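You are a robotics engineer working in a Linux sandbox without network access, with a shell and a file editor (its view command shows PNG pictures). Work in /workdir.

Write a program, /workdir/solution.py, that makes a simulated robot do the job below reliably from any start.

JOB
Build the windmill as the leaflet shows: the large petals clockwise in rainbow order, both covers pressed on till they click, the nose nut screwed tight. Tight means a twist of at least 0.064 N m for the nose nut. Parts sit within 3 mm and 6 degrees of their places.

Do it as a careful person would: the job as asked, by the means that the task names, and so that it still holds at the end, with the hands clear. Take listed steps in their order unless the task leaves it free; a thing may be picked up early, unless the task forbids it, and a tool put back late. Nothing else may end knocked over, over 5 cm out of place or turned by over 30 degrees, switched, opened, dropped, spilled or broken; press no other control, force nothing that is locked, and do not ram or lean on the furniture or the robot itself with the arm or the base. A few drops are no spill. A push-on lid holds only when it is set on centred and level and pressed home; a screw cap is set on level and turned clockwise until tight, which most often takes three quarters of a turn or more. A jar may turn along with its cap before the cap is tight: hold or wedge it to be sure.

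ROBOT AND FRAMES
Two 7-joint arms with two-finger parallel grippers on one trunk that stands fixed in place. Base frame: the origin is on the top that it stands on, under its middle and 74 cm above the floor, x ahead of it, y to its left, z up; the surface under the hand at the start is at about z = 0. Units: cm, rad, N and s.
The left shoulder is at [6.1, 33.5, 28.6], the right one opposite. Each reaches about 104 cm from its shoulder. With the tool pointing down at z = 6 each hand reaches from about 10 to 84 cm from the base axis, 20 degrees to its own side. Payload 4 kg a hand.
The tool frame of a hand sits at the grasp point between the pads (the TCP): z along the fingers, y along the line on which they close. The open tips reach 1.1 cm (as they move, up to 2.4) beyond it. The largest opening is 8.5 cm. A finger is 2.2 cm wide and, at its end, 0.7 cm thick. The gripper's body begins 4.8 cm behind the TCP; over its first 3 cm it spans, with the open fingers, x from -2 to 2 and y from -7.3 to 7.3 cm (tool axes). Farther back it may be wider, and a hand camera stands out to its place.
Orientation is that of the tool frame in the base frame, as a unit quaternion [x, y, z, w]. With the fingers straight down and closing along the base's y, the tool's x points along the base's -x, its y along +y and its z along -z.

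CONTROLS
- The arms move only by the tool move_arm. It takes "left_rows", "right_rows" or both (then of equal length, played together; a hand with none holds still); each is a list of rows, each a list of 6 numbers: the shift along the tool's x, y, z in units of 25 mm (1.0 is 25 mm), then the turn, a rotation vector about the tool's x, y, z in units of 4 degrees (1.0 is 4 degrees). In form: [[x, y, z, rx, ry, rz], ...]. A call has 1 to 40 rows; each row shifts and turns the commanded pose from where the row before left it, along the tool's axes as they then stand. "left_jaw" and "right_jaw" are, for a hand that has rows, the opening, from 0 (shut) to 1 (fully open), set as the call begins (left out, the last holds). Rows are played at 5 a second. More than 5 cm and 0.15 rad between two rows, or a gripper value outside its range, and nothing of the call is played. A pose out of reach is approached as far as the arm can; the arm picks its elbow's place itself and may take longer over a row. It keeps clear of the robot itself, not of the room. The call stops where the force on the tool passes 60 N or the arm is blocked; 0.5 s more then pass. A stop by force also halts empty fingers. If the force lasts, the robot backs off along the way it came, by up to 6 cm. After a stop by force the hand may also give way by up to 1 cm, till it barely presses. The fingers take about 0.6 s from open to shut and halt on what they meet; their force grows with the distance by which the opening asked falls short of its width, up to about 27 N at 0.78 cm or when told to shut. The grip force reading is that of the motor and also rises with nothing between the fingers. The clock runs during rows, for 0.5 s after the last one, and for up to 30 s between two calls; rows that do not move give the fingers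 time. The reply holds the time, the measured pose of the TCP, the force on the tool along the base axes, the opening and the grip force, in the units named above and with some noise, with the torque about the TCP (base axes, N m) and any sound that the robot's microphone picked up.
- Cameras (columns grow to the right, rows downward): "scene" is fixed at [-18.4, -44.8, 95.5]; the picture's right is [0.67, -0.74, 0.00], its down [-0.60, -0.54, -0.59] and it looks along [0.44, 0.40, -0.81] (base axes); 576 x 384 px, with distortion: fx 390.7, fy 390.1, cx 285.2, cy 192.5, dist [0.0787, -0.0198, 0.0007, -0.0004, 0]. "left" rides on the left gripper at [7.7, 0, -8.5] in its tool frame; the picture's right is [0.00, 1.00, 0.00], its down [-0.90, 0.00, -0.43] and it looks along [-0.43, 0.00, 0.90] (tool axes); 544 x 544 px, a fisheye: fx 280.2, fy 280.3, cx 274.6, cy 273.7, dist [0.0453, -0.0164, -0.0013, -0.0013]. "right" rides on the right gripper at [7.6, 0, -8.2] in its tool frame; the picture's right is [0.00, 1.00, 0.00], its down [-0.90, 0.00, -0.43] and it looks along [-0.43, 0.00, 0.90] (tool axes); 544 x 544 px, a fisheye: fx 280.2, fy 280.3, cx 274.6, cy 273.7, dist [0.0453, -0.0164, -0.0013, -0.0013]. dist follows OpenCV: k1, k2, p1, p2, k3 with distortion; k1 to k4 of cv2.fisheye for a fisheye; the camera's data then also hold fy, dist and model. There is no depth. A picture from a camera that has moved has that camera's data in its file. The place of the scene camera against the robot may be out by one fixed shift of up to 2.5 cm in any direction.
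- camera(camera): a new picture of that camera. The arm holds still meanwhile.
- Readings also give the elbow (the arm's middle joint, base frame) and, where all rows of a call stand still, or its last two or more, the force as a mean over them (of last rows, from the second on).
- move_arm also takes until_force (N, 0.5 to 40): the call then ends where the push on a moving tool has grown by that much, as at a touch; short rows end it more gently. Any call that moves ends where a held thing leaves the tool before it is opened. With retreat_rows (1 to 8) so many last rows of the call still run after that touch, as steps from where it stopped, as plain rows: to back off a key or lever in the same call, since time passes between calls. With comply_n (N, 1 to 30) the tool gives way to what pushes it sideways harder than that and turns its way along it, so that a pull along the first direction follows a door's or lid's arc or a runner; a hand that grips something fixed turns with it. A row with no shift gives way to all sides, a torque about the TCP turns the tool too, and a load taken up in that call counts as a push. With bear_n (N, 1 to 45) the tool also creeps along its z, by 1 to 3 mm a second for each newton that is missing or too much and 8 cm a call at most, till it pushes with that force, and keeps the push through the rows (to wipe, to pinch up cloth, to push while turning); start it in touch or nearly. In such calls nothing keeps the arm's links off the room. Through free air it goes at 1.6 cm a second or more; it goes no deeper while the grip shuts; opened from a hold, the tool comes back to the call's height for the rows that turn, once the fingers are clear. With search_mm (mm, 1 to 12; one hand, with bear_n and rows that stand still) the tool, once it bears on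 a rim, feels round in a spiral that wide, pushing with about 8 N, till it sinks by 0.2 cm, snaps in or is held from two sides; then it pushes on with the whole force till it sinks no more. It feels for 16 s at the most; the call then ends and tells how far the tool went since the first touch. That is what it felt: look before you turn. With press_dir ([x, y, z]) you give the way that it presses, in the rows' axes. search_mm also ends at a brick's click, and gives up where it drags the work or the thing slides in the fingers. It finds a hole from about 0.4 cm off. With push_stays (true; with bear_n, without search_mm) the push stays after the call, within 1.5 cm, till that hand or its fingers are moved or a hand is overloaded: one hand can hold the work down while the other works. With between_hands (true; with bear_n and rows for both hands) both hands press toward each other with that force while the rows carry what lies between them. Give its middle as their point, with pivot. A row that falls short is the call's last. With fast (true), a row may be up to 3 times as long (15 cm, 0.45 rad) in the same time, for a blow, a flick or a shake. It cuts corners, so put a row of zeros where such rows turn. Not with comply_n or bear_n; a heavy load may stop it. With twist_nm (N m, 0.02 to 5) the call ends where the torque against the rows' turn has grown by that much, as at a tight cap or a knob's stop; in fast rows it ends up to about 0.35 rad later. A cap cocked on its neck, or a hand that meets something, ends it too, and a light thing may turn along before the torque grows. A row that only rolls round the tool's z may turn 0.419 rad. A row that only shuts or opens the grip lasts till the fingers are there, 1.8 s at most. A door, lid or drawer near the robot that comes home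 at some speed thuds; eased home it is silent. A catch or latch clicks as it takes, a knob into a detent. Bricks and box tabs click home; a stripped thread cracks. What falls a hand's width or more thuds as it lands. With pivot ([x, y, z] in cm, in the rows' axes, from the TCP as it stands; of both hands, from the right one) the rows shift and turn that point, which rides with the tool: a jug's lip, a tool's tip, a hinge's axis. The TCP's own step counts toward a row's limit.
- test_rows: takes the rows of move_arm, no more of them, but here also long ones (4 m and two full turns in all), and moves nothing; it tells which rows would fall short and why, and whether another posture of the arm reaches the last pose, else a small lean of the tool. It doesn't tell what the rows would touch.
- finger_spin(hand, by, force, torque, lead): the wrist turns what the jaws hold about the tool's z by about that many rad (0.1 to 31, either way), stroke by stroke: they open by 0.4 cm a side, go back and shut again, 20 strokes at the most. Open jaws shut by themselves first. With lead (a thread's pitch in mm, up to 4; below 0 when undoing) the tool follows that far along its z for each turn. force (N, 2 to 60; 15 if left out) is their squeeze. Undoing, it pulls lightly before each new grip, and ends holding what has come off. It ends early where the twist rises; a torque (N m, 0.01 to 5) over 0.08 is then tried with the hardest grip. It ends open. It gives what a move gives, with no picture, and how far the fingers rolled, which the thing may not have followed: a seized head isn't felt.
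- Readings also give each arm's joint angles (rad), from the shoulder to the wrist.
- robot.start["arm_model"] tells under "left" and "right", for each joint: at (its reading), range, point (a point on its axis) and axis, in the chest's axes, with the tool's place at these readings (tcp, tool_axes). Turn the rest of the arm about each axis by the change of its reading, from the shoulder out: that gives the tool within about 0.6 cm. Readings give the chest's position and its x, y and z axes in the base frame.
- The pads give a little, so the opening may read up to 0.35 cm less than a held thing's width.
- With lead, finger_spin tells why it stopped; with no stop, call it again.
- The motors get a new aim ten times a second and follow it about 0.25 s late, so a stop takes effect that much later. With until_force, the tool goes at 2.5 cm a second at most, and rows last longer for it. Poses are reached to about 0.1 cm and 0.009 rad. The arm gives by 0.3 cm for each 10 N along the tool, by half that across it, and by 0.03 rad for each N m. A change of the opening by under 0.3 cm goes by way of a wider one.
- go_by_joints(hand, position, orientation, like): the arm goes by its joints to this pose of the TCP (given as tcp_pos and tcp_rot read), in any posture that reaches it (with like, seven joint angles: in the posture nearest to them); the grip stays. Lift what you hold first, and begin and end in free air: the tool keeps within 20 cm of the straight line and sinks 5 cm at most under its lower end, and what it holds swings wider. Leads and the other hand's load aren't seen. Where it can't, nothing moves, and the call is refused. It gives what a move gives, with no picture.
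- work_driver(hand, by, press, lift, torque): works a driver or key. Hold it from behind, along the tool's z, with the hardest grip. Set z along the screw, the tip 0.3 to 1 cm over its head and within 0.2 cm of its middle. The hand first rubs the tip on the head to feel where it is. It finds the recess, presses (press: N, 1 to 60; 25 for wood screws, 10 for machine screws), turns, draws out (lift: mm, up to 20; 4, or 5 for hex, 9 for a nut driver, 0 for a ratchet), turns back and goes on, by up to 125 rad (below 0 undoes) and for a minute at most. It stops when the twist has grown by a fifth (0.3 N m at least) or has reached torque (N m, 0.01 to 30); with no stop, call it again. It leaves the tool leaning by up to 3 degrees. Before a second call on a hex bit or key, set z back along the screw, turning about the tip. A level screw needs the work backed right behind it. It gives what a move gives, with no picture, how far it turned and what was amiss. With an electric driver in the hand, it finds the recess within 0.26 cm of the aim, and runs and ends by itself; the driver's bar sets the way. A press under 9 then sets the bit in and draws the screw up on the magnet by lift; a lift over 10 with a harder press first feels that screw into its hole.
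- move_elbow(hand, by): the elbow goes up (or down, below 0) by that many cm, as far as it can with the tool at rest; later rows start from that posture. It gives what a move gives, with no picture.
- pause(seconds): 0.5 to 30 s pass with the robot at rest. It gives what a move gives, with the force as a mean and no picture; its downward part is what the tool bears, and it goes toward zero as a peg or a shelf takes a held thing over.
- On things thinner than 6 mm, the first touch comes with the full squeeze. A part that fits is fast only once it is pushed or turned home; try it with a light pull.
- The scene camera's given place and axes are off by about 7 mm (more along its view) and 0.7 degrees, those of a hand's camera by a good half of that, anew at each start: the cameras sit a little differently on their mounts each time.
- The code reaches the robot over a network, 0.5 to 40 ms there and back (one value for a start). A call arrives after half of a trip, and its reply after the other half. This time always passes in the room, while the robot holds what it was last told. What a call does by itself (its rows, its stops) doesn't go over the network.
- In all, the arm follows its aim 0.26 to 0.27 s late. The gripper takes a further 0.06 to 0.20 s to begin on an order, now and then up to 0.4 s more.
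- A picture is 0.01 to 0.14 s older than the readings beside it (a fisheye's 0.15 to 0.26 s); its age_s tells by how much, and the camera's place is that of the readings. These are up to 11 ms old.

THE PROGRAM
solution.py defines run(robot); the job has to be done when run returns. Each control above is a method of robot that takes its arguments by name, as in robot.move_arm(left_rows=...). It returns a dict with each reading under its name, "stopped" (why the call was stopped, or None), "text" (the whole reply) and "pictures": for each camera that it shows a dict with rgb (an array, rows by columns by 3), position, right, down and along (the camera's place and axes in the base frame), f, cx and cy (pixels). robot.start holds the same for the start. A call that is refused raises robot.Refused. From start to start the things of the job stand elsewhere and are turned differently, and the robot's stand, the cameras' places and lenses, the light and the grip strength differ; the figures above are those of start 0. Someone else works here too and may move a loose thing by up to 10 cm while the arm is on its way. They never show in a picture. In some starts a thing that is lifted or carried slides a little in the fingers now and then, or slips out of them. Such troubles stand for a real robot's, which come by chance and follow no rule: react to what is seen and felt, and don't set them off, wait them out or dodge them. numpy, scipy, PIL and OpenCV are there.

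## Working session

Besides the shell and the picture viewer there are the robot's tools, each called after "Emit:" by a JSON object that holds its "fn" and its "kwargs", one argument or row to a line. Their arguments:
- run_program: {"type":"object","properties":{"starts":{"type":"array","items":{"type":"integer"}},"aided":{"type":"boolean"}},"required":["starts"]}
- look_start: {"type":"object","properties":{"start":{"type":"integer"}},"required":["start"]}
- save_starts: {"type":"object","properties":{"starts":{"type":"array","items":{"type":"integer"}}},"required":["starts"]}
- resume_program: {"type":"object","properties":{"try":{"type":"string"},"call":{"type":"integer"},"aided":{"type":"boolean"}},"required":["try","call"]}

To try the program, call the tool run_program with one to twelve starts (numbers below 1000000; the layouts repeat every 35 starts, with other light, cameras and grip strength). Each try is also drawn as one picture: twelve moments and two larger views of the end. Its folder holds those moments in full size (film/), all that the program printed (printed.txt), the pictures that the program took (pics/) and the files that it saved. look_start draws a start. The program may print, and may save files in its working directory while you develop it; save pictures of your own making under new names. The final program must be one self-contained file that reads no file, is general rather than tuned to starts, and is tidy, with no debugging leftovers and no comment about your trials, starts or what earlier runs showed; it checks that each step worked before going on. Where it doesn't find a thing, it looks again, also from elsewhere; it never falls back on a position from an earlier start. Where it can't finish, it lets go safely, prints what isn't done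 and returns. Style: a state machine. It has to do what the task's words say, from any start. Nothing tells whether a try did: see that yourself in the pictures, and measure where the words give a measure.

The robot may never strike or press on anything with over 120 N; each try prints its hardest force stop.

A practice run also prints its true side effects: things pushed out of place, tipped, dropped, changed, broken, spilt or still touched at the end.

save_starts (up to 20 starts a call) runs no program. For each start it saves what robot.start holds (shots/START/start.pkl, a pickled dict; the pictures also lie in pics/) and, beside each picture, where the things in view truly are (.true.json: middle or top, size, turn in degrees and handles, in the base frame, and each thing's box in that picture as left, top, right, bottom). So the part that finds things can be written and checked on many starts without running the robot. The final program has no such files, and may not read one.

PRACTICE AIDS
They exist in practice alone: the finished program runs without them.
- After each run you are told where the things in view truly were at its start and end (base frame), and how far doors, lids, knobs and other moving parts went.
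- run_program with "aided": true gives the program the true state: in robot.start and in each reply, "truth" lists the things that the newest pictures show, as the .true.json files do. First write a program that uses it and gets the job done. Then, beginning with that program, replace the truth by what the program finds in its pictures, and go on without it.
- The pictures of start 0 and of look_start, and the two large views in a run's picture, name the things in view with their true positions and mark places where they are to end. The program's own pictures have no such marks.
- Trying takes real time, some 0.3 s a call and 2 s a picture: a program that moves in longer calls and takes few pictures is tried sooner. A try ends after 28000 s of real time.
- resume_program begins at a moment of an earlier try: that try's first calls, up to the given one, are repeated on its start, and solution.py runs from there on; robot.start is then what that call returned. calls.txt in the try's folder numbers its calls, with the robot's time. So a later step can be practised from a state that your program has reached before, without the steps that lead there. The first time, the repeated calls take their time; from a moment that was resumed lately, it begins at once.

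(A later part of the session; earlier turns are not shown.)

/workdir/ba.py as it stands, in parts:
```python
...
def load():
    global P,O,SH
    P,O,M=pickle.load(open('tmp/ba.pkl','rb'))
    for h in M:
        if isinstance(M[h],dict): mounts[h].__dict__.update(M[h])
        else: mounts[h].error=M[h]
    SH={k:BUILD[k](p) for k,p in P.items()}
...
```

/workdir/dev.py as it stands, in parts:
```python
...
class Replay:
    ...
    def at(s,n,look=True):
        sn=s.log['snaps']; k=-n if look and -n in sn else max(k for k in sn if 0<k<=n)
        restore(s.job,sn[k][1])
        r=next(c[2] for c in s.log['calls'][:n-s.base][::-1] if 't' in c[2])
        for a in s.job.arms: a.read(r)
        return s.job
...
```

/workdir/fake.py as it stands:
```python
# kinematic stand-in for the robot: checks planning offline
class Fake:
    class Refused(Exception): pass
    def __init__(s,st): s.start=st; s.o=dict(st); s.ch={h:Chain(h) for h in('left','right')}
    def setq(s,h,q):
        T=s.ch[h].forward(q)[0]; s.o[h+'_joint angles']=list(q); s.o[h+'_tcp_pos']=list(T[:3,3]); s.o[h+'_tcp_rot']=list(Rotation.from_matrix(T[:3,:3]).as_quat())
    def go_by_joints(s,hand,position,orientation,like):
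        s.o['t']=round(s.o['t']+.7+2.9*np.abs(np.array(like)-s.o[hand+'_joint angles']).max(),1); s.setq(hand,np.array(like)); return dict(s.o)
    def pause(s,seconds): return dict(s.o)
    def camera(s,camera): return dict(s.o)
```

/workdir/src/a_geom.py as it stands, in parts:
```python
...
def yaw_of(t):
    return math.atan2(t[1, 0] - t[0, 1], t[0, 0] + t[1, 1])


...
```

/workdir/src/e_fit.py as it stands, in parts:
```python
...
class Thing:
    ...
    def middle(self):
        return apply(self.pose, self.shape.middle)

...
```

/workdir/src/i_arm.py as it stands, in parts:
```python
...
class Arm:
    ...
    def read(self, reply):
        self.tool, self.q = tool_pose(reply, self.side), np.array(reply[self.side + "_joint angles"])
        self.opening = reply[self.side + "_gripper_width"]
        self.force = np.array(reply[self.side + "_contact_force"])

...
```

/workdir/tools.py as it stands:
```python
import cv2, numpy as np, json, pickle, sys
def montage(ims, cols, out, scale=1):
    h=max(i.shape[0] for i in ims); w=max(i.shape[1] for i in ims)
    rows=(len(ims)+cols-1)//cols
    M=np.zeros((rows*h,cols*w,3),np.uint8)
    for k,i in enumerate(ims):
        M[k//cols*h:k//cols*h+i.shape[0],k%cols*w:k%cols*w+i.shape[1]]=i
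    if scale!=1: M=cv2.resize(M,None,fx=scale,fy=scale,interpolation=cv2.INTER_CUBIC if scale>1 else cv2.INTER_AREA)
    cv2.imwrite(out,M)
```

View /workdir/runs/032_start43/film.png

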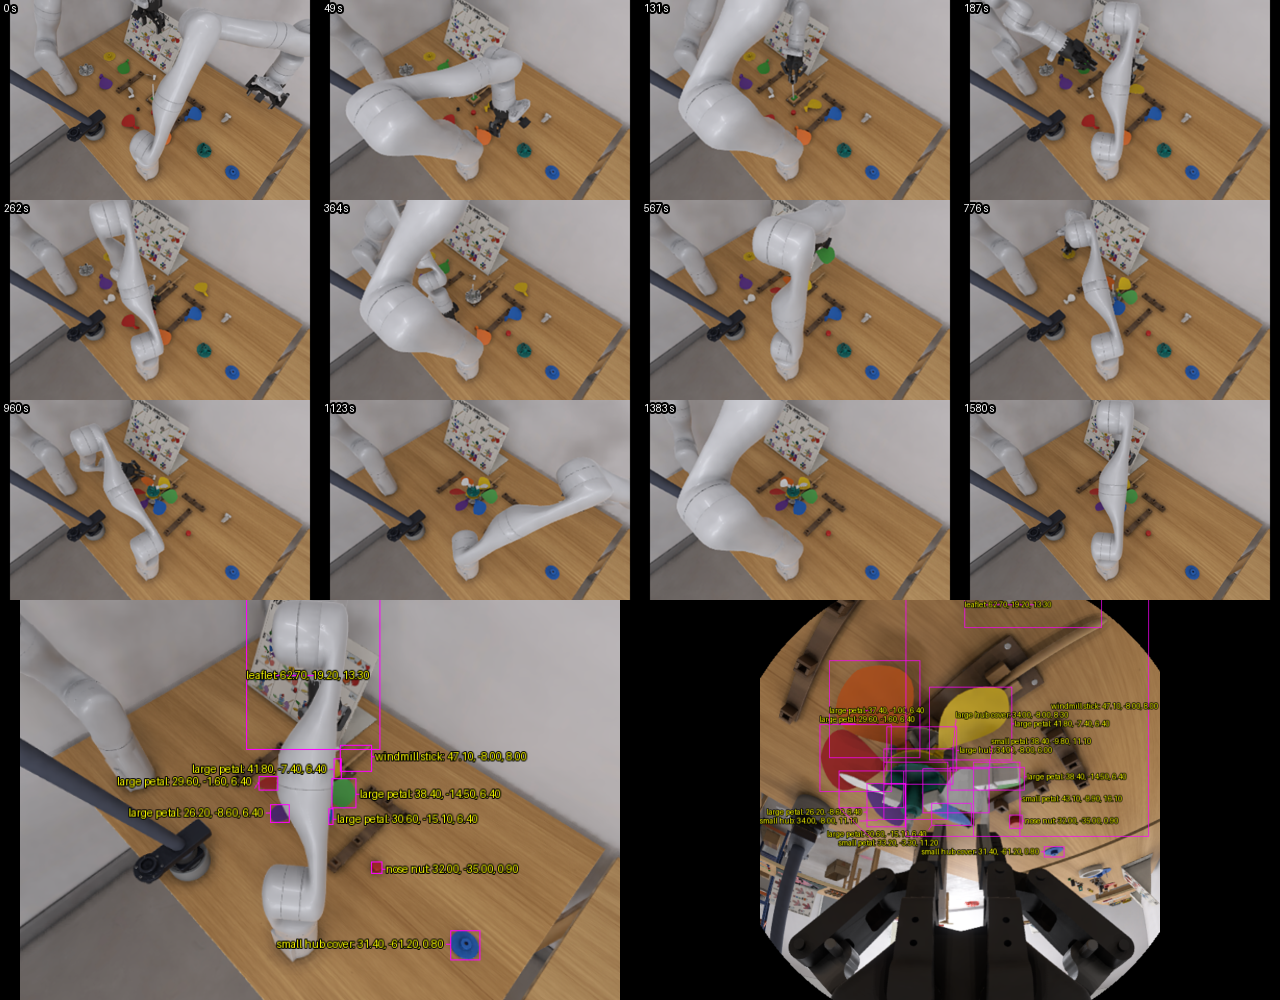

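```bash
cd /workdir && sed -n 200,260p runs/032_start43/notes.txt | cut -c1-220; cat > tmp/t44.py <<'E'
import pickle,numpy as np
log=pickle.load(open('runs/032_start43/log.pkl','rb'))
for n in list(range(604,680)):
    c=log['calls'][n-1]; r=c[2]
    a={k:(len(v) if 'rows' in k else np.round(v,2).tolist() if not isinstance(v,str) else v) for k,v in c[1].items() if k not in('like','orientation')}
    print(n,c[0],a, r.get('right_tcp_pos'),r.get('right_gripper_width'),r.get('right_grasp_force'),r.get('right_contact_force'),r.get('heard'),(r.get('stopped') or '')[:60])
E
python3 tmp/t44.py
```

```text
[600 1027] down [-0.01 0. 0.06 0. -0. 0. ] [-0.5 0.1 1.2] 
[604 1031] hub 0.74 -0.005 1.53 1.97
[604 1031] seated? small petal 2 0.93 88 [-0.03 -0.08 0.26] [-0.01 0.04 -0. ]
[604 1031] PLAN small petal 3  right cost 13.1 w 0.2 dir [ 0.09 0.87 -0.48] [ 52. -44. 1.]
[614 1051] confirm 0.70 230 0.73 [-0. -0.02 -0.02 0.02 -0.02 0.02]
[617 1056] shut 0.16 of 0.2
[618 1057] TROUBLE it has slipped out of the fingers
[618 1057] RECOVER
[620 1060] CHECK_FINGERS
[628 1075] find_hold 2 0.18 [ 0.13 -0.01 -0.23 -0. -0.08 0.01]
[628 1075] find_hold 2 0.13 [-0.09 -0.06 0.08 0.02 -0.06 -0.01]
[628 1075] find_hold 2 0.17 [-1.23 -0.02 -0.73 -0.02 0.93 0.02]
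[628 1075] SEARCH
[637 1096] in seat? [0.]
[637 1096] found small petal 3 [ 51.419 -43.742 1.46 ] 1.41
[637 1096] PLAN small petal 3  right cost 13.2 w 0.2 dir [ 0.52 0.75 -0.41] [ 51. -44. 1.]
[644 1108] confirm 0.67 267 0.71 [-0. -0.01 -0.01 -0. -0. 0. ]
[648 1113] shut 0.0 of 0.2
[649 1114] TROUBLE the fingers did not close on it as they should
[649 1114] RECOVER
[653 1119] SEARCH
[663 1142] in seat? [0.]
[663 1142] SEARCH
[701 1227] in seat? [0.01]
[701 1227] TROUBLE it is not in sight
[701 1227] RECOVER
[701 1227] SEARCH
[711 1248] in seat? [0.]
[711 1248] SEARCH
[747 1317] in seat? [0.02]
[747 1317] TROUBLE it is not in sight
[747 1317] RECOVER
[747 1317] SEARCH
[759 1347] in seat? [0.]
[759 1347] SEARCH
[770 1370] in seat? [0.]
[770 1370] found small petal 3 [42.382 3.785 4.236] 1.17
[770 1370] PLAN small petal 3  left cost 7.3 w 1.17 dir [-0.74 -0. 0.67] [42. 4. 4.]
[777 1388] TROUBLE something is no longer where it was
[777 1388] RECOVER
[777 1388] SEARCH
[786 1410] in seat? [0.]
[786 1410] SEARCH
[797 1440] in seat? [0.]
[797 1440] SEARCH
[837 1514] in seat? [0.02]
[837 1514] TROUBLE it is not in sight
[837 1514] RECOVER
[837 1514] SEARCH
[871 1580] in seat? [0.01]
[871 1580] found small petal 3 [33.096 -3.335 11.181] 0.04
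[871 1580] SHOVE
[871 1580] TROUBLE there is no way to pick it up
[871 1580] RECOVER
[871 1580] stop
[871 1580] real 1448 cpu 172 MB 354
604 camera {'camera': 'left'} None None None None None 
605 go_by_joints {'hand': 'left', 'position': [52.93, 8.79, 51.57]} [43.15, -32.88, 82.81] 1.08 0.1 [0.3, -0.7, 0.5] None 
606 go_by_joints {'hand': 'left', 'position': [43.1, 32.9, 82.81]} [43.14, -32.89, 82.81] 1.08 0.0 [-0.9, 0.1, -0.2] None 
607 move_arm {'right_rows': 3, 'right_jaw': 0.13} [43.07, -32.96, 82.92] 1.08 0.0 [-0.6, 0.4, -0.1] None 
608 go_by_joints {'hand': 'right', 'position': [62.27, -42.94, 45.12]} [62.34, -42.95, 45.09] 1.08 0.1 [-0.2, -0.1, -0.5] None 
609 go_by_joints {'hand': 'right', 'position': [53.71, -49.87, 10.16]} [53.73, -49.87, 10.17] 1.08 0.1 [0.7, 0.1, 0.5] None 
610 pause {'seconds': 0.5} [53.7, -49.89, 10.17] 1.08 0.1 [0.3, -0.5, -0.1] None 
611 camera {'camera': 'right'} None None None None None 
612 move_arm {'right_rows': 4, 'until_force': 10} [52.34, -46.98, 6.24] 1.08 0.1 [0.0, 0.6, -0.4] None 
613 pause {'seconds': 0.5} [52.33, -47.01, 6.26] 1.08 0.2 [0.1, 0.3, -0.2] None 
614 camera {'camera': 'right'} None None None None None 
615 move_arm {'right_rows': 1, 'until_force': 8} [52.01, -46.2, 5.4] 1.08 0.0 [-0.3, -0.6, -0.5] None 
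616 move_arm {'right_rows': 5, 'until_force': 6} [51.52, -45.22, 4.02] 1.08 0.1 [0.3, -0.1, -0.7] None 
617 move_arm {'right_rows': 3, 'right_jaw': 0.0} [51.52, -45.23, 4.02] 0.16 33.0 [0.3, 0.0, -0.2] None 
618 move_arm {'right_rows': 2, 'until_force': 15} [51.49, -45.19, 6.11] 0.0 31.9 [0.1, -0.8, 0.5] None 
619 move_arm {'right_rows': 3, 'right_jaw': 0.24} [51.49, -45.19, 6.1] 1.99 0.1 [0.4, -0.4, -0.4] None 
620 move_arm {'right_rows': 5} [53.37, -49.06, 11.6] 1.99 0.1 [-0.1, 0.7, 0.4] None 
621 pause {'seconds': 0.5} [53.37, -49.07, 11.61] 1.99 0.1 [0.1, 0.5, -0.2] None 
622 camera {'camera': 'right'} None None None None None 
623 go_by_joints {'hand': 'left', 'position': [69.93, 4.99, 57.65]} [53.37, -49.07, 11.61] 1.99 0.2 [-0.7, 0.5, -0.3] None 
624 go_by_joints {'hand': 'left', 'position': [45.58, -41.78, 17.42]} [53.37, -49.07, 11.61] 1.99 0.1 [-0.8, 0.0, 0.7] None 
625 pause {'seconds': 0.5} [53.38, -49.06, 11.62] 1.99 0.1 [-0.5, 0.3, -0.3] None 
626 camera {'camera': 'left'} None None None None None 
627 go_by_joints {'hand': 'left', 'position': [69.98, 5.12, 57.61]} [53.37, -49.06, 11.61] 1.99 0.0 [0.3, -0.3, -0.6] None 
628 go_by_joints {'hand': 'left', 'position': [43.1, 32.9, 82.81]} [53.37, -49.06, 11.61] 1.99 0.0 [-0.2, 0.1, 0.6] None 
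629 go_by_joints {'hand': 'right', 'position': [52.73, -48.46, 19.73]} [52.74, -48.49, 19.69] 1.99 0.0 [-0.7, 0.2, 0.3] None 
630 pause {'seconds': 0.5} [52.74, -48.5, 19.68] 1.99 0.0 [-0.4, 0.5, -0.4] None 
631 camera {'camera': 'right'} None None None None None 
632 go_by_joints {'hand': 'right', 'position': [54.55, -40.24, 19.73]} [54.56, -40.24, 19.76] 1.99 0.0 [0.0, -0.3, 0.0] None 
633 pause {'seconds': 0.5} [54.56, -40.25, 19.75] 1.99 0.0 [0.0, 0.4, 0.1] None 
634 camera {'camera': 'right'} None None None None None 
635 go_by_joints {'hand': 'right', 'position': [47.77, -43.05, 19.73]} [47.75, -43.01, 19.73] 1.99 0.0 [-0.5, -0.2, 0.7] None 
636 pause {'seconds': 0.5} [47.75, -43.02, 19.72] 1.99 0.0 [1.1, 0.0, -1.1] None 
637 camera {'camera': 'right'} None None None None None 
638 move_arm {'right_rows': 3, 'right_jaw': 0.13} [47.75, -43.02, 19.72] 1.08 0.1 [-0.4, 0.3, -0.2] None 
639 go_by_joints {'hand': 'right', 'position': [48.93, -50.08, 10.15]} [48.95, -50.05, 10.12] 1.08 0.0 [0.7, 0.1, -0.5] None 
640 pause {'seconds': 0.5} [48.96, -50.05, 10.16] 1.08 0.0 [-0.1, -0.1, -0.1] None 
641 camera {'camera': 'right'} None None None None None 
642 move_arm {'right_rows': 4, 'until_force': 10} [49.58, -47.05, 6.23] 1.08 0.1 [0.6, 0.4, 0.6] None 
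643 pause {'seconds': 0.5} [49.58, -47.05, 6.24] 1.08 0.1 [-1.4, -0.3, -0.1] None 
644 camera {'camera': 'right'} None None None None None 
645 move_arm {'right_rows': 1, 'until_force': 8} [49.8, -46.23, 5.34] 1.08 0.1 [0.6, -0.6, -0.5] None 
646 move_arm {'right_rows': 5, 'until_force': 6} [50.09, -45.08, 3.95] 1.08 0.0 [-0.6, 0.1, -0.2] None 
647 move_arm {'right_rows': 1, 'until_force': 6} [50.1, -45.13, 3.99] 1.08 0.2 [-0.5, -0.7, 1.0] None 
648 move_arm {'right_rows': 3, 'right_jaw': 0.0} [50.07, -45.18, 4.06] 0.0 32.4 [-0.3, 1.0, 3.0] None 
649 move_arm {'right_rows': 3, 'right_jaw': 0.13} [50.08, -45.27, 4.21] 1.14 0.1 [-0.9, -0.4, 3.6] None 
650 move_arm {'right_rows': 3} [50.09, -45.19, 4.24] 1.14 0.0 [-0.6, 0.3, 3.8] None 
651 move_arm {'right_rows': 3} [50.08, -45.17, 4.33] 1.07 0.0 [0.7, 1.0, 2.6] None 
652 move_arm {'right_rows': 3, 'right_jaw': 0.24} [50.1, -45.22, 4.42] 2.03 0.0 [-0.3, -1.6, 2.8] None 
653 move_arm {'right_rows': 5} [49.1, -49.56, 9.7] 1.96 0.1 [-1.0, -0.2, 0.1] None 
654 go_by_joints {'hand': 'right', 'position': [57.38, -46.26, 17.77]} [57.39, -46.25, 17.81] 1.96 0.0 [-0.6, -0.8, 0.4] None 
655 go_by_joints {'hand': 'right', 'position': [52.02, -48.19, 19.73]} [52.04, -48.21, 19.67] 1.96 0.1 [1.1, -0.3, -1.1] None 
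656 pause {'seconds': 0.5} [52.04, -48.21, 19.66] 1.96 0.0 [0.4, 0.2, -0.2] None 
657 camera {'camera': 'right'} None None None None None 
658 go_by_joints {'hand': 'right', 'position': [53.82, -39.96, 19.73]} [53.86, -39.97, 19.73] 1.96 0.0 [0.4, 0.0, 0.6] None 
659 pause {'seconds': 0.5} [53.86, -39.99, 19.72] 1.96 0.0 [0.3, 0.2, 0.2] None 
660 camera {'camera': 'right'} None None None None None 
661 go_by_joints {'hand': 'right', 'position': [47.04, -42.79, 19.73]} [47.05, -42.76, 19.72] 1.96 0.0 [-0.4, -0.3, -0.5] None 
662 pause {'seconds': 0.5} [47.04, -42.76, 19.71] 1.96 0.1 [0.3, 0.7, 0.0] None 
663 camera {'camera': 'right'} None None None None None 
664 go_by_joints {'hand': 'right', 'position': [57.1, -40.64, 46.86]} [57.11, -40.63, 46.83] 1.96 0.1 [0.7, -0.1, 1.3] None 
665 go_by_joints {'hand': 'right', 'position': [43.1, -32.9, 82.81]} [43.07, -32.9, 82.86] 1.96 0.0 [0.0, 0.7, 0.2] None 
666 go_by_joints {'hand': 'left', 'position': [51.85, 36.06, 54.83]} [43.11, -32.89, 82.82] 1.96 0.1 [-0.4, -0.2, -0.3] None 
667 go_by_joints {'hand': 'left', 'position': [44.45, 38.35, 30.67]} [43.11, -32.9, 82.82] 1.96 0.0 [0.0, 0.3, -0.2] None 
668 pause {'seconds': 0.5} [43.11, -32.9, 82.82] 1.96 0.1 [0.0, 0.5, 0.5] None 
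669 camera {'camera': 'left'} None None None None None 
670 go_by_joints {'hand': 'left', 'position': [34.74, 25.08, 28.33]} [43.11, -32.89, 82.82] 1.96 0.1 [0.5, -0.4, -0.3] None 
671 pause {'seconds': 0.5} [43.11, -32.89, 82.82] 1.96 0.1 [-0.8, 0.0, 0.2] None 
672 camera {'camera': 'left'} None None None None None 
673 go_by_joints {'hand': 'left', 'position': [13.91, -14.32, 28.59]} [43.11, -32.9, 82.82] 1.96 0.0 [0.8, -0.5, -0.1] None 
674 pause {'seconds': 0.5} [43.11, -32.9, 82.82] 1.96 0.1 [1.0, -0.1, 0.0] None 
675 camera {'camera': 'left'} None None None None None 
676 go_by_joints {'hand': 'left', 'position': [41.23, -3.88, 20.91]} [43.11, -32.89, 82.82] 1.96 0.1 [-0.4, -0.1, -0.3] None 
677 pause {'seconds': 0.5} [43.11, -32.89, 82.82] 1.96 0.1 [0.2, -0.4, 0.4] None 
678 camera {'camera': 'left'} None None None None None 
679 go_by_joints {'hand': 'left', 'position': [13.94, -14.25, 28.59]} [43.11, -32.9, 82.82] 1.96 0.0 [-0.2, -0.9, -0.4] None 
```

```bash
cd /workdir && cat > tmp/t45.py <<'E'
import pickle,numpy as np,glob
from scipy.spatial.transform import Rotation
rows=[]
for f in sorted(glob.glob('runs/0*/log.pkl')):
    run=f.split('/')[1]
    if int(run[:3])<13: continue
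    try: log=pickle.load(open(f,'rb'))
    except Exception as e: print(f,e); continue
    if not isinstance(log,dict): continue
    C=log['calls']
    for n,c in enumerate(C):
        for s in('left','right'):
            if c[0]=='move_arm' and c[1].get(s+'_jaw')==0.0 and c[2][s+'_gripper_width']<0.5:
                prev=next(x[2] for x in C[:n][::-1] if 't' in x[2]) if n else None
                if prev is None or not 0.9<prev[s+'_gripper_width']<1.3 or c[2][s+'_tcp_pos'][2]>20: continue
                R=Rotation.from_quat(c[2][s+'_tcp_rot']).as_matrix(); y=R[:,1]*np.sign(R[2,1])
                ws=[]; 
                for x in C[n+1:]:
                    if s+'_jaw' in x[1]: break
                    if 't' in x[2]: ws.append(x[2][s+'_gripper_width'])
                lost=next((k for k,w in enumerate(ws) if w<0.07),None)
                d=np.subtract(c[2][s+'_tcp_pos'],prev[s+'_tcp_pos'])
                rows.append((run,n+1+log['base'],c[2][s+'_gripper_width'],round(float(np.dot(c[2][s+'_contact_force'],y)),1),round(float(d@y),2),round(float(y[2]),2),lost,len(ws),min(ws[:lost] or [9])))
print(len(rows))
for r in rows:
    if r[6] is not None or r[2]<.1 or abs(r[3])>1.5: print(*r)
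a=np.array([r[2:6] for r in rows],float); print(np.percentile(a,[5,25,50,75,95],axis=0))
E
python3 tmp/t45.py; cat tmp/drops.py | tail -5
```

```text
193
014_start1 463 0.18 0.2 -0.01 0.6 2 52 0.18
016_start2 113 0.15 2.5 0.04 0.6 None 7 0.15
020_start14 120 0.15 3.7 0.14 0.56 None 13 0.15
020_start16 536 0.19 1.8 0.01 0.61 None 18 0.19
021_start18 504 0.15 -0.1 -0.07 0.59 0 1 9
021_start19 560 0.16 0.5 0.0 0.62 5 133 0.16
021_start2 83 0.18 -0.5 0.0 0.6 0 1 9
021_start2 106 0.17 -0.4 -0.01 0.59 3 11 0.17
024_start2 200 0.17 1.8 0.01 0.61 None 4 0.17
024_start2 394 0.17 1.9 0.02 0.61 None 4 0.17
026_start24 822 0.13 2.1 -0.06 0.6 None 18 0.13
027_start22 464 0.0 0.1 -0.01 0.79 None 0 9
031_start36 118 0.16 0.2 0.0 0.6 1 43 0.16
031_start36 589 0.16 0.2 -0.04 0.6 4 18 0.16
032_start38 711 0.17 0.3 -0.01 0.59 4 34 0.17
032_start38 803 0.14 0.2 0.01 0.6 3 19 0.14
032_start43 617 0.16 -0.2 -0.01 0.59 0 1 9
032_start43 648 0.0 2.6 0.01 0.6 None 0 9
[[ 0.13 -0.64 -0.04  0.57]
 [ 0.15 -0.2  -0.01  0.59]
 [ 0.16  0.2   0.    0.6 ]
 [ 0.17  0.6   0.01  0.6 ]
 [ 0.19  1.3   0.04  0.61]]
            if doom[0]=='hover': job.arm.glide(moved(job.arm.tool,rnd.uniform([-.5,-.5,0],[.5,.5,2]))); drop(job.arm,'hover')
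            return inner(*a)
        return outer
    job.take,Arm.travel,job.pass_gate,job.find_thread=take2,travel2,before(gate),before(thread)
SEED,MOST,CHANCE=1,6,(0.45,0.2)
```

```bash
cd /workdir && cat src/g_bench.py; cat > tmp/t46.py <<'E'
exec(open('dev.py').read())
rp=Replay('032_start43')
for n in (604,653,701,777,837,871):
    job=rp.at(n,False); b=job.bench
    print(n,[(p.name,p.middle.round(1),round(np.degrees(yaw_of(p.pose)))) for p in b.parts[9:13] if p.pose is not None])
E
python3 tmp/t46.py
```

```text
# ----------------------------------------------------------------------------------------------
# What is known of the work: which parts lie where, which are built in, and where the rest belong
# ----------------------------------------------------------------------------------------------

RAINBOW = {"red": RED, "orange": ORANGE, "yellow": YELLOW, "green": GREEN, "blue": BLUE, "purple": PURPLE}
LEVELS = {COLLAR: AXLE_FOOT, LARGE_HUB: 4.0, LARGE_COVER: 7.53, SMALL_HUB: 9.06, SMALL_COVER: 12.6, NUT: 14.3}
HUBS = {LARGE_PETAL: LARGE_HUB, SMALL_PETAL: SMALL_HUB}
TABLE_LOW, TABLE_HIGH = np.array([-41, -61, 0]), np.array([41.5, 63, 0])


def kit():
    """The parts, in the leaflet's order."""
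    return [Thing("collar", COLLAR, BLACK), Thing("large hub", LARGE_HUB, WHITE),
            *(Thing(f"{name} petal", LARGE_PETAL, colour) for name, colour in RAINBOW.items()),
            Thing("large cover", LARGE_COVER, YELLOW), Thing("small hub", SMALL_HUB, TEAL),
            *(Thing(f"small petal {k}", SMALL_PETAL, WHITE) for k in (1, 2, 3)),
            Thing("small cover", SMALL_COVER, BLUE), Thing("nose nut", NUT, RED)]


class Bench:
    """A part has no pose while it is lost or in a hand. Spots where something unseen may lie are shunned."""

    def __init__(self):
        self.parts, self.built = kit(), []
        self.sockets, self.last_seen, self.glimpsed, self.shunned = {}, {}, {}, []
        self.sightings = collections.defaultdict(list)
        self.axle = self.leaflet = None
        self.stands = [Thing("mast", MAST, None, np.eye(4))]
        self.stands += [Thing("plinth", PLINTH, None, shift(6, y)) for y in (33, -33)]
        self.fixtures = []

    @property
    def foot(self):
        return self.axle.pose[:3, 3]

    @property
    def loose(self):
        return [p for p in self.parts if p not in self.built and p.pose is not None]

    @property
    def lost(self):
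        return [p for p in self.parts if p.pose is None]

    @property
    def waiting(self):
        return [p for p in self.parts if p not in self.built]

    def others(self, part=None):
        return self.stands + self.fixtures + [p for p in self.parts if p.pose is not None and p is not part]

    def near(self, part, reach=12):
        return neighbours(part.middle, self.others(part), part.shape.radius + reach)

    def hub_of(self, petal):
        return next(p for p in self.parts if p.shape is HUBS[petal.shape])

    def petals_of(self, hub):
        return [p for p in self.built if HUBS.get(p.shape) is hub.shape]

    def free_sockets(self, petal):
        """The sockets that a petal may go in. Clockwise from above, their numbers fall."""
        hub = self.hub_of(petal)
        taken = [self.sockets[p] for p in self.petals_of(hub)]
        if petal.shape is LARGE_PETAL and taken:
            order = list(RAINBOW.values())
            return [(taken[0] + order.index(self.petals_of(hub)[0].colour) - order.index(petal.colour)) % 6]
        return [k for k in range(len(SOCKETS[hub.shape])) if k not in taken]

    def seats(self, part):
        """The poses in which a part may end."""
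        if part.shape in HUBS:
            hub = self.hub_of(part)
            return [hub.pose @ SOCKETS[hub.shape][k] for k in self.free_sockets(part)]
        return [shift(*self.foot[:2], LEVELS[part.shape]) @ spin for spin in SPINS]

    def off_seat(self, part):
        """The seat that a part is nearest to, with its distance from it sideways and upward, and its lean."""
        seat = min(self.seats(part), key=lambda s: sum(gap(s, part.pose)))
        away = (part.pose - seat)[:3, 3]
        lean = gap(seat, part.pose)[1] if part.shape.blades else tilt_of(part.pose)
        return seat, length(away[:2]), away[2], lean

    def build_in(self, part, seat):
        if part.shape in HUBS:
            hub = self.hub_of(part)
            self.sockets[part] = int(np.argmin([gap(hub.pose @ s, seat)[0] for s in SOCKETS[hub.shape]]))
        part.pose = seat
        self.built.append(part)

    def lose(self, part, spot=None):
        self.last_seen[part] = part.middle if spot is None else spot
        self.place(part, None)
        if part in self.built:
            self.built.remove(part)

    def calibrate(self, cradle, views):
        """Places the fixed things, and with them the cameras on their mounts. Tells whether the axle bears it out."""
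        block = Thing("block", BLOCK, GREEN, cradle.pose)
        for reach in np.geomspace(20, 4, 10):
            adjust_mounts([block], [STANDING], views, reach)
        cradle = refine(cradle.at(block.pose), views, slack=STANDING)
        self.axle, self.leaflet = Thing("axle", AXLE, None, cradle.pose), find_leaflet(views, cradle)
        self.fixtures = [cradle, self.axle, self.leaflet, *find_racks(views, cradle)]
        for reach in np.geomspace(5, 1.6, 10):
            adjust_mounts(self.fixtures, [STANDING] * len(self.fixtures), views, reach)
        note("axle", self.foot, support(self.axle, views, [cradle]))  #D
        return support(self.axle, views, [cradle])[0] > 0.62

    def find_in_seat(self, part, views):
        """Looks whether a lost part has ended where it belongs."""
        fits = [refine(part.at(seat), views, self.others(), FREE / 3) for seat in self.seats(part)[:8]]
        marks = [likeness(fit, views, self.others()) for fit in fits]
        note("in seat?", np.round(marks, 2))  #D
        if max(marks) > LIKELY:
            self.place(part, fits[np.argmax(marks)].pose)

    def find_parts(self, views):
        """Looks for the lost parts all over the table, then on the windmill: coloured ones first, big before small."""
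        screens, span = [self.leaflet] + self.stands, np.array([16, 16, 0])
        regions = [(TABLE_LOW, TABLE_HIGH, LYING, screens + self.built)]
        regions += [(-span, span, level, screens) for level in (4, 7, 10, 13, 16)]
        for low, high, level, hiding in regions:
            table = Table(views, self.foot + low, self.foot + high, level, hiding) if self.lost else None
            for part in sorted(self.lost, key=lambda p: (p.colour in (WHITE, BLACK), -p.shape.radius)):
                mark, place = find(part, table, views, self.others(part))
                if mark > LIKELY:
                    self.place(part, place)
                    for view in views:
                        self.remember(part, view, [])
                elif mark > GLIMPSED and level == LYING:
                    self.glimpsed[part] = part.at(place).middle

    def clue(self, part):
        """Where to look for a lost part: where it was last seen, else where it was glimpsed, else None."""
        glimpse = self.glimpsed.pop(part, None)
        if glimpse is not None and any(length((glimpse - spot)[:2]) < 4 for spot in self.shunned):
            glimpse = None
        return self.last_seen.pop(part, glimpse)

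    def place(self, part, where):
        if part.shape is COLLAR and where is not None and where[2, 2] < 0:
            where = where @ pose(2 * COLLAR.middle) @ turn(X * np.pi)
        part.pose, self.sightings[part] = where, []

    def remember(self, part, view, screens):
        """Keeps the few best views of a part where it lies. Tells whether this one speaks against its place."""
        whole = view.silhouette(part.shape, part.pose, -1).sum()
        others = self.others(part) + screens
        matching, shown = fill(part, [view], others)
        framed = view.camera.inside(view.pixels(apply(part.pose, part.shape.corners))).all()
        if not framed or shown < max(0.6 * whole, 40):
            return False
        if matching > 0.8:
            self.sightings[part] = clearest(self.sightings[part] + [view], part.middle, [], 4)
        return matching < (0.35 if part.colour == WHITE else 0.55) and not is_outlined(part, [view], others)

    def notice(self, view, screens):
        """Gives up the loose parts that the view does not show where they were."""
        for part in self.loose:
            if length(part.middle - view.eye) < 45 and self.remember(part, view, screens):
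                self.lose(part)

    def confirm(self, part, views):
        """Corrects a loose part's pose by views from near by, or gives it up if they do not show it there."""
        others = self.near(part)
        level = any(abs(part.pose[2, 2] - rest[2, 2]) < 0.001 for rest in part.shape.rests)
        if not part.shape.blades and level and lowest_point(part.shape, part.pose) < 0.05:
            seen = slide(part, views, others)
        else:
            close = refine(part, views, others)
            firm = refine(close, views + [v for v in self.sightings[part] if v not in views], others)
            seen = firm if likeness(firm, views, others) > likeness(close, views, others) - 0.12 else close
        note("confirm", "%.2f" % likeness(seen, views, others), support(seen, views, others)[1], "%.2f" % support(Thing("", part.shape, None, seen.pose), views, others)[0], untwist(inverse(part.pose) @ seen.pose).round(2))  #D
        shown = likeness(seen, views, others) > DOUBTFUL or is_outlined(seen, views, others)
        if shown and gap(seen.pose, part.pose)[0] < 0.6:
            part.pose = seen.pose
        else:
            self.lose(part)

    def follow_hub(self, hub, views, screens):
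        """Finds how far a hub has turned on the axle, and its petals with it. Tells whether the hub may be there."""
        petals, sector = self.petals_of(hub), 2 * np.pi / len(SOCKETS[hub.shape])
        others = self.near(hub) + screens
        fits = [refine(hub.at(hub.pose @ turn(Z * yaw)), views, others, SPINNING)
                for yaw in np.arange(-sector / 2, sector / 2, rad(5))]
        found = sorted((likeness(fit, views, others), yaw_of(inverse(hub.pose) @ fit.pose)) for fit in fits)
        seen = found[-1][0] > DOUBTFUL / 2 or support(hub, views, others)[1] < 100
        telling = [p for p in petals if all(screen.colour != p.colour for screen in screens)]
        choices = []
        for (mark, yaw), more in itertools.product([(DOUBTFUL, 0)] + found[-5:], np.arange(0, 6, sector)):
            change = hub.pose @ turn(Z * (yaw + more)) @ inverse(hub.pose)
            filled = sum(fill(p.at(change @ p.pose), views, screens)[0] for p in telling) / max(len(telling), 1)
            choices.append((mark + filled + 0.25 * (more == 0), change))
        change = max(choices, key=lambda choice: choice[0])[1]
        note("hub", np.round(found[-1][0], 2), np.round(yaw_of(change), 3), "%.2f %.2f" % (choices[0][0], max(c[0] for c in choices)))  #D
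        for thing in [hub] + petals:
            thing.pose = change @ thing.pose
        return seen

    def is_seated(self, part, views, tolerance, if_hidden):
        """Whether the views show a part in its seat, at most so much too high."""
        others = self.near(part)
        fits = [refine(part.at(moved(part.pose, up * Z)), views, others, FREE / 3) for up in (0, 0.5)]
        seen = max(fits, key=lambda fit: likeness(fit, views, others) + 0.05 * (fit is fits[0]))
        away = (seen.pose - part.pose)[:3, 3]
        note("seated?", part.name, "%.2f" % likeness(seen, views, others), support(seen, views, others)[1], away.round(2), untwist(inverse(part.pose) @ seen.pose)[3:].round(2))  #D
        if support(seen, views, others)[1] < 25:
            return if_hidden
        enough = SURE if part.shape.blades else LIKELY
        return likeness(seen, views, others) > enough and length(away[:2]) < 0.45 and -0.5 < away[2] < tolerance
604 [('small hub', array([34. , -8. , 11.1]), 89), ('small petal 1', array([ 38.1, -10.4,  11.2]), -31), ('small petal 2', array([34. , -3.2, 11.2]), 89), ('small petal 3', array([ 52.2, -44.1,   1.4]), -151)]
653 [('small hub', array([34. , -8. , 11.1]), 89), ('small petal 1', array([ 38.1, -10.4,  11.2]), -31), ('small petal 2', array([34. , -3.2, 11.2]), 89)]
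701 [('small hub', array([34. , -8. , 11.1]), 89), ('small petal 1', array([ 38.1, -10.4,  11.2]), -31), ('small petal 2', array([34. , -3.2, 11.2]), 89)]
777 [('small hub', array([34. , -8. , 11.1]), 89), ('small petal 1', array([ 38.1, -10.4,  11.2]), -31), ('small petal 2', array([34. , -3.2, 11.2]), 89)]
837 [('small hub', array([34. , -8. , 11.1]), 89), ('small petal 1', array([ 38.1, -10.4,  11.2]), -31), ('small petal 2', array([34. , -3.2, 11.2]), 89)]
871 [('small hub', array([34. , -8. , 11.1]), 89), ('small petal 1', array([ 38.1, -10.4,  11.2]), -31), ('small petal 2', array([34. , -3.2, 11.2]), 89), ('small petal 3', array([33.1, -3.3, 11.2]), 100)]
```

```bash
cd /workdir && cat src/f_find.py
```

```text
# ----------------------------------------------------------------------------------------------
# Finding the things on the table
# ----------------------------------------------------------------------------------------------

CRISP, SURE, LIKELY, DOUBTFUL, GLIMPSED = 0.65, 0.55, 0.42, 0.3, 0.2
LYING = 0.9
SPINS = [turn(Z * rad(a)) for a in range(0, 360, 15)]


def share(views, points, colours):
    """For each row of points, the share of those in sight that show one of the colours."""
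    hits = seen = 0
    for view in views:
        pixels = view.pixels(points)
        shown = ~lookup(view.blind, pixels)
        hits = hits + (shown & np.isin(lookup(view.colours, pixels), colours)).sum(-1)
        seen = seen + shown.sum(-1)
    return hits / np.maximum(seen, points.shape[-2] / 2)


def placed(poses, points):
    return points @ np.swapaxes(poses[:, :3, :3], 1, 2) + poses[:, None, :3, 3]


def around(place, span, turns):
    steps = np.linspace(-span, span, 9)
    return np.array([place @ shift(x, y) @ turn(Z * rad(a)) for x in steps for y in steps for a in turns])


def patches(mask):
    """The middles and sizes of a mask's patches."""
    stats, centres = cv2.connectedComponentsWithStats(mask.astype(np.uint8))[2:]
    return zip(centres[1:], stats[1:, cv2.CC_STAT_AREA])


def find_cradle(views):
    """The cradle is a dark plate under the stick's green block."""
    plate = box(np.arange(4.5, 16.5), (-2.7, -2.1, 2.1, 2.7), [0.58])
    beside = box(np.arange(-2, 17, 2), (-4.3, 4.3), [0])
    block = box((-0.8, 0.6, 1.2, 1.9), (-0.8, 0.8), [AXLE_FOOT])

    def scores(poses):
        return (share(views, placed(poses, plate), BROWN) + share(views, placed(poses, block), GREEN)
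                - share(views, placed(poses, beside), BROWN))

    spots = []
    for view in views:
        for pixel, size in patches(grown(grown((view.colours == GREEN) & ~view.blind, -1), 1)):
            spot, right, down = view.on_level(pixel + np.array([[0, 0], [1, 0], [0, 1]]), AXLE_FOOT)
            if view.rays(pixel)[2] < -0.4 and 2 < size * length(np.cross(right - spot, down - spot)) < 16:
                spots.append(spot)
    if not spots:
        return None
    poses = np.array([shift(*s[:2]) @ turn(Z * rad(a)) @ shift(-0.55) for s in spots for a in range(0, 360, 6)])
    poses = around(poses[scores(poses).argmax()], 1.2, (-3, -1.5, 0, 1.5, 3))
    marks = scores(poses)
    if marks.max() < 1.1:
        return None
    return refine(Thing("cradle", CRADLE, None, poses[marks.argmax()]), views, slack=STANDING)


def find_leaflet(views, cradle):
    """The leaflet stands behind the cradle, to the left: it is where the wood ends."""
    foot = np.r_[box([-9.65], np.arange(-21, 22, 3), [0]), box(np.arange(-8, 0, 1.5), (-21, 21), [0])]
    out = np.where(foot[:, :1] < -9, -X, np.sign(foot[:, 1:2]) * Y)
    place = cradle.pose @ shift(30, 29)
    for span in (8, 2.4, 0.8):
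        poses = around(place, span, np.linspace(-span, span, 5) * 1.5)
        outside, inside = (share(views, placed(poses, foot + k * span * out), (WOOD, BROWN)) for k in (0.3, -0.3))
        place = poses[(outside - inside).argmax()]
    return refine(Thing("leaflet", LEAFLET, None, place), views, slack=STANDING)


def find_racks(views, cradle):
    """The three low racks stand beside the cradle."""
    racks = []
    for shape, place in ((LARGE_RACK, shift(-0.5, 19)), (LARGE_RACK, shift(-0.5, -19)),
                         (SMALL_RACK, shift(14.5, -17) @ turn(Z * np.pi / 2))):
        poses = around(cradle.pose @ place, 1.6, (-2, 0, 2))
        marks = share(views, placed(poses, shape.skin[0]), BROWN)
        racks.append(refine(Thing("rack", shape, BROWN, poses[marks.argmax()]), views, slack=STANDING))
    return racks


class Table:
    """What the views show together at one level above the table, cell by cell."""

    CELL = 0.4

    def __init__(self, views, low, high, level, screens):
        self.low, self.level, self.screens = np.asarray(low)[:2], level, screens
        counts = ((np.asarray(high)[:2] - self.low) / self.CELL).astype(int)
        cells = self.spot(np.stack(np.meshgrid(*map(np.arange, counts)), -1))
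        self.votes = np.zeros(cells.shape[:2] + (len(COLOURS),))
        for view in views:
            pixels, sight = view.pixels(cells), view.eye - cells
            weight = ~lookup(view.blind | view.covered(screens), pixels) * unit(sight)[..., 2] ** 2 / length(sight)
            self.votes += weight[..., None] * np.eye(len(COLOURS))[lookup(view.colours, pixels)]
        self.votes /= self.votes.sum(-1, keepdims=True) + 0.002

    def spot(self, cell):
        return np.concatenate([self.low + cell * self.CELL, np.full_like(cell[..., :1], self.level, float)], -1)

    def spots(self, thing, known):
        """Where a patch of about the right size has the thing's colour and belongs to nothing known."""
        taken = np.zeros(self.votes.shape[:2], bool)
        for other in known:
            if other.colour in (*AKIN.get(thing.colour, ()), thing.colour, None):
                cells = np.round((other.cloud[:, :2] - self.low) / self.CELL).astype(int)
                cells = cells[((cells >= 0) & (cells < taken.shape[::-1])).all(1)]
                taken[cells[:, 1], cells[:, 0]] = True
        votes = self.votes[..., thing.colour] + (thing.colour == WHITE) * self.votes[..., BLACK]
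        area = length(thing.shape.skin[1]).sum() / 4
        return [self.spot(middle) for middle, size in patches((votes > 0.4) & ~grown(taken, 1))
                if 0.12 < size * self.CELL ** 2 / area < 4]


def clearest(views, spot, known, count):
    """The views that show a spot best, from different sides."""
    around_it = spot + circle(2.0, 0, 8)
    marks = np.array([(~lookup(v.blind | v.covered(known), v.pixels(around_it))).mean() ** 2
                      * max(unit(v.eye - spot)[2], 0) ** 0.5 / length(v.eye - spot) for v in views])
    sights, chosen = np.array([unit(v.eye - spot) for v in views]), []
    while len(chosen) < count and marks.max() > 0.002:
        chosen.append(views[marks.argmax()])
        marks *= np.clip(length(sights - sights[marks.argmax()]) / 0.35, 0, 1)
    return chosen


def neighbours(spot, things, reach):
    return [t for t in things if length(t.middle - spot) < t.shape.radius + reach]


def fill(thing, views, others):
    """The share of the thing's outline that shows its colour, and how many pixels were looked at."""
    own = whole = 0
    for view in views:
        shown = view.silhouette(thing.shape, thing.pose, -1) & ~view.blind
        matching = view.showing(thing.colour)
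        own += (shown & matching).sum()
        whole += (shown & (matching | ~view.covered(others))).sum()
    return own / max(whole, 1), whole


def likeness(thing, views, others, plenty=25):
    """From 0 to 1, how well the views bear the thing out, by its colour and by plenty of points on its edges."""
    edges, count = support(thing, views, others)
    return edges * (0.75 if thing.colour is None else fill(thing, views, others)[0]) * min(count / plenty, 1)


def plain(thing):
    return Thing(thing.name, thing.shape, None, thing.pose)


def as_held(load):
    """A white load is judged by its edges alone: lit from below, white takes on the wood's colour."""
    return plain(load) if load.colour == WHITE else load


def is_outlined(thing, views, others):
    """Whether the views show the thing's edges, whatever its colour."""
    return support(plain(thing), views, others)[0] > 0.45


def overlaps(thing, others):
    skin = apply(thing.pose, thing.shape.skin[0])
    return any((other.distances(skin) < 0.1).mean() > 0.3 for other in others)


def is_shadow(thing, views):
    """Shadows and dark wood pass for black, but for their tint."""
    return thing.colour == BLACK and share(views, (thing.cloud + thing.middle) / 2, BLACK) < 0.25


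def silhouette_score(thing, spot, views, screens):
    """A function that tells for many poses near a spot how well they cover what has the thing's colour."""
    windows = []
    for view in views:
        evidence = np.where(view.showing(thing.colour), 1.0, np.where(view.colours == WOOD, -1.0, -0.6))
        evidence[view.blind | view.covered(screens)] = -0.05
        windows.append(Window(view, evidence.astype(np.float32), spot, 1.5 * thing.shape.radius + 2))
    return lambda poses: sum(window.scores(thing.shape, poses) for window in windows)


def search(thing, spot, views, known, resting):
    """The poses near a spot that explain the views best, as (likeness, pose)."""
    shape, random, raised = thing.shape, np.random.default_rng(3), spot[2] > LYING
    covering = silhouette_score(thing, spot, views, [k for k in known if k.colour == thing.colour])

    def score(poses):
        return covering(poses) * (1 if raised else 1 - 0.02 * lowest_point(shape, poses))

    def settle(poses, ceiling=2.6):
        if resting:
            return np.array([shift(*p[:2, 3]) for p in poses])
        lowest = lowest_point(shape, poses)
        poses[:, 2, 3] += np.clip(lowest, 0, AXLE_TOP if raised else ceiling) - lowest
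        return poses

    turns = np.array([(turn(Z * rad(a)) @ rest)[:3, :3] for rest in shape.rests for a in range(0, 360, 12)])
    any_turns = Rotation.random(1200, random).as_matrix()
    turns = turns[:1].repeat(200, 0) if resting else np.r_[turns.repeat(6, 0), any_turns]
    poses = np.array([pose(spot - r @ shape.middle, r) for r in turns])
    poses[:, :3, 3] += random.normal(size=(len(poses), 3)) * (0.2 + 0.1 * shape.radius)
    rounds = [(120, 10, 1), (60, 15, 1), (40, 20, 0.6), (25, 25, 0.4), (20, 25, 0.2)]
    poses = climb(shape, settle(poses, 0), score, settle, rounds[3:] if resting else rounds)
    near = neighbours(spot, known, shape.radius + 8)
    if fill(thing.at(poses[0]), views, near)[0] < 0.6:
        return []
    variants = [poses[0] @ turn(Z * a) for a in shape.phases] + [poses[0] @ flip for flip in shape.lookalikes]
    if not resting:
        variants += poses[1:3]
    elif shape in DRUMS:
        on_side = shift(z=shape.corners[:, 0].max()) @ turn(X * np.pi / 2) @ pose(-shape.middle)
        variants += [poses[0] @ spin @ on_side for spin in SPINS]
    fits = [(slide if resting else refine)(thing.at(p), views, near) for p in variants]
    return [(likeness(fit, views, near, 75), fit.pose) for fit in fits
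            if not overlaps(fit, near) and not is_shadow(fit, views)]


def find(thing, table, views, known):
    """How the thing most likely lies at a level, as (likeness, pose). On the table, round things are tried at rest."""
    best, raised = (0.0, None), table.level > LYING
    for resting in (False,) if thing.shape.blades or raised else (True, False):
        handicap = 0.08 * raised + 0.1 * (best[0] > LIKELY)
        for spot in table.spots(thing, known) if best[0] < SURE else ():
            chosen = clearest(views, spot, table.screens, 3)
            for mark, place in search(thing, spot, chosen, known, resting) if len(chosen) > 1 else ():
                best = max(best, (mark - handicap, place), key=lambda pair: pair[0])
    return best


def find_in_hand(load, pads, views, others):
    """A held thing that has slid or swung between the pads."""
    steps, swings = np.linspace(-1.2, 1.2, 9), np.linspace(-0.9, 0.9, 13)
    poses = np.array([shift(x, 0, z) @ turn(Y * a) for x in steps for z in steps for a in swings])
    poses = pads @ poses @ inverse(pads) @ load.pose
    screens = [t for t in others if t.colour in (None, load.colour)]
    best = poses[np.argsort(-silhouette_score(load, load.middle, views, screens)(poses))[:4]]
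    fits = [refine(as_held(load).at(p), views, others, SLIPPED, pads) for p in (load.pose, *best)]
    return max(fits, key=lambda fit: likeness(fit, views, others))
```

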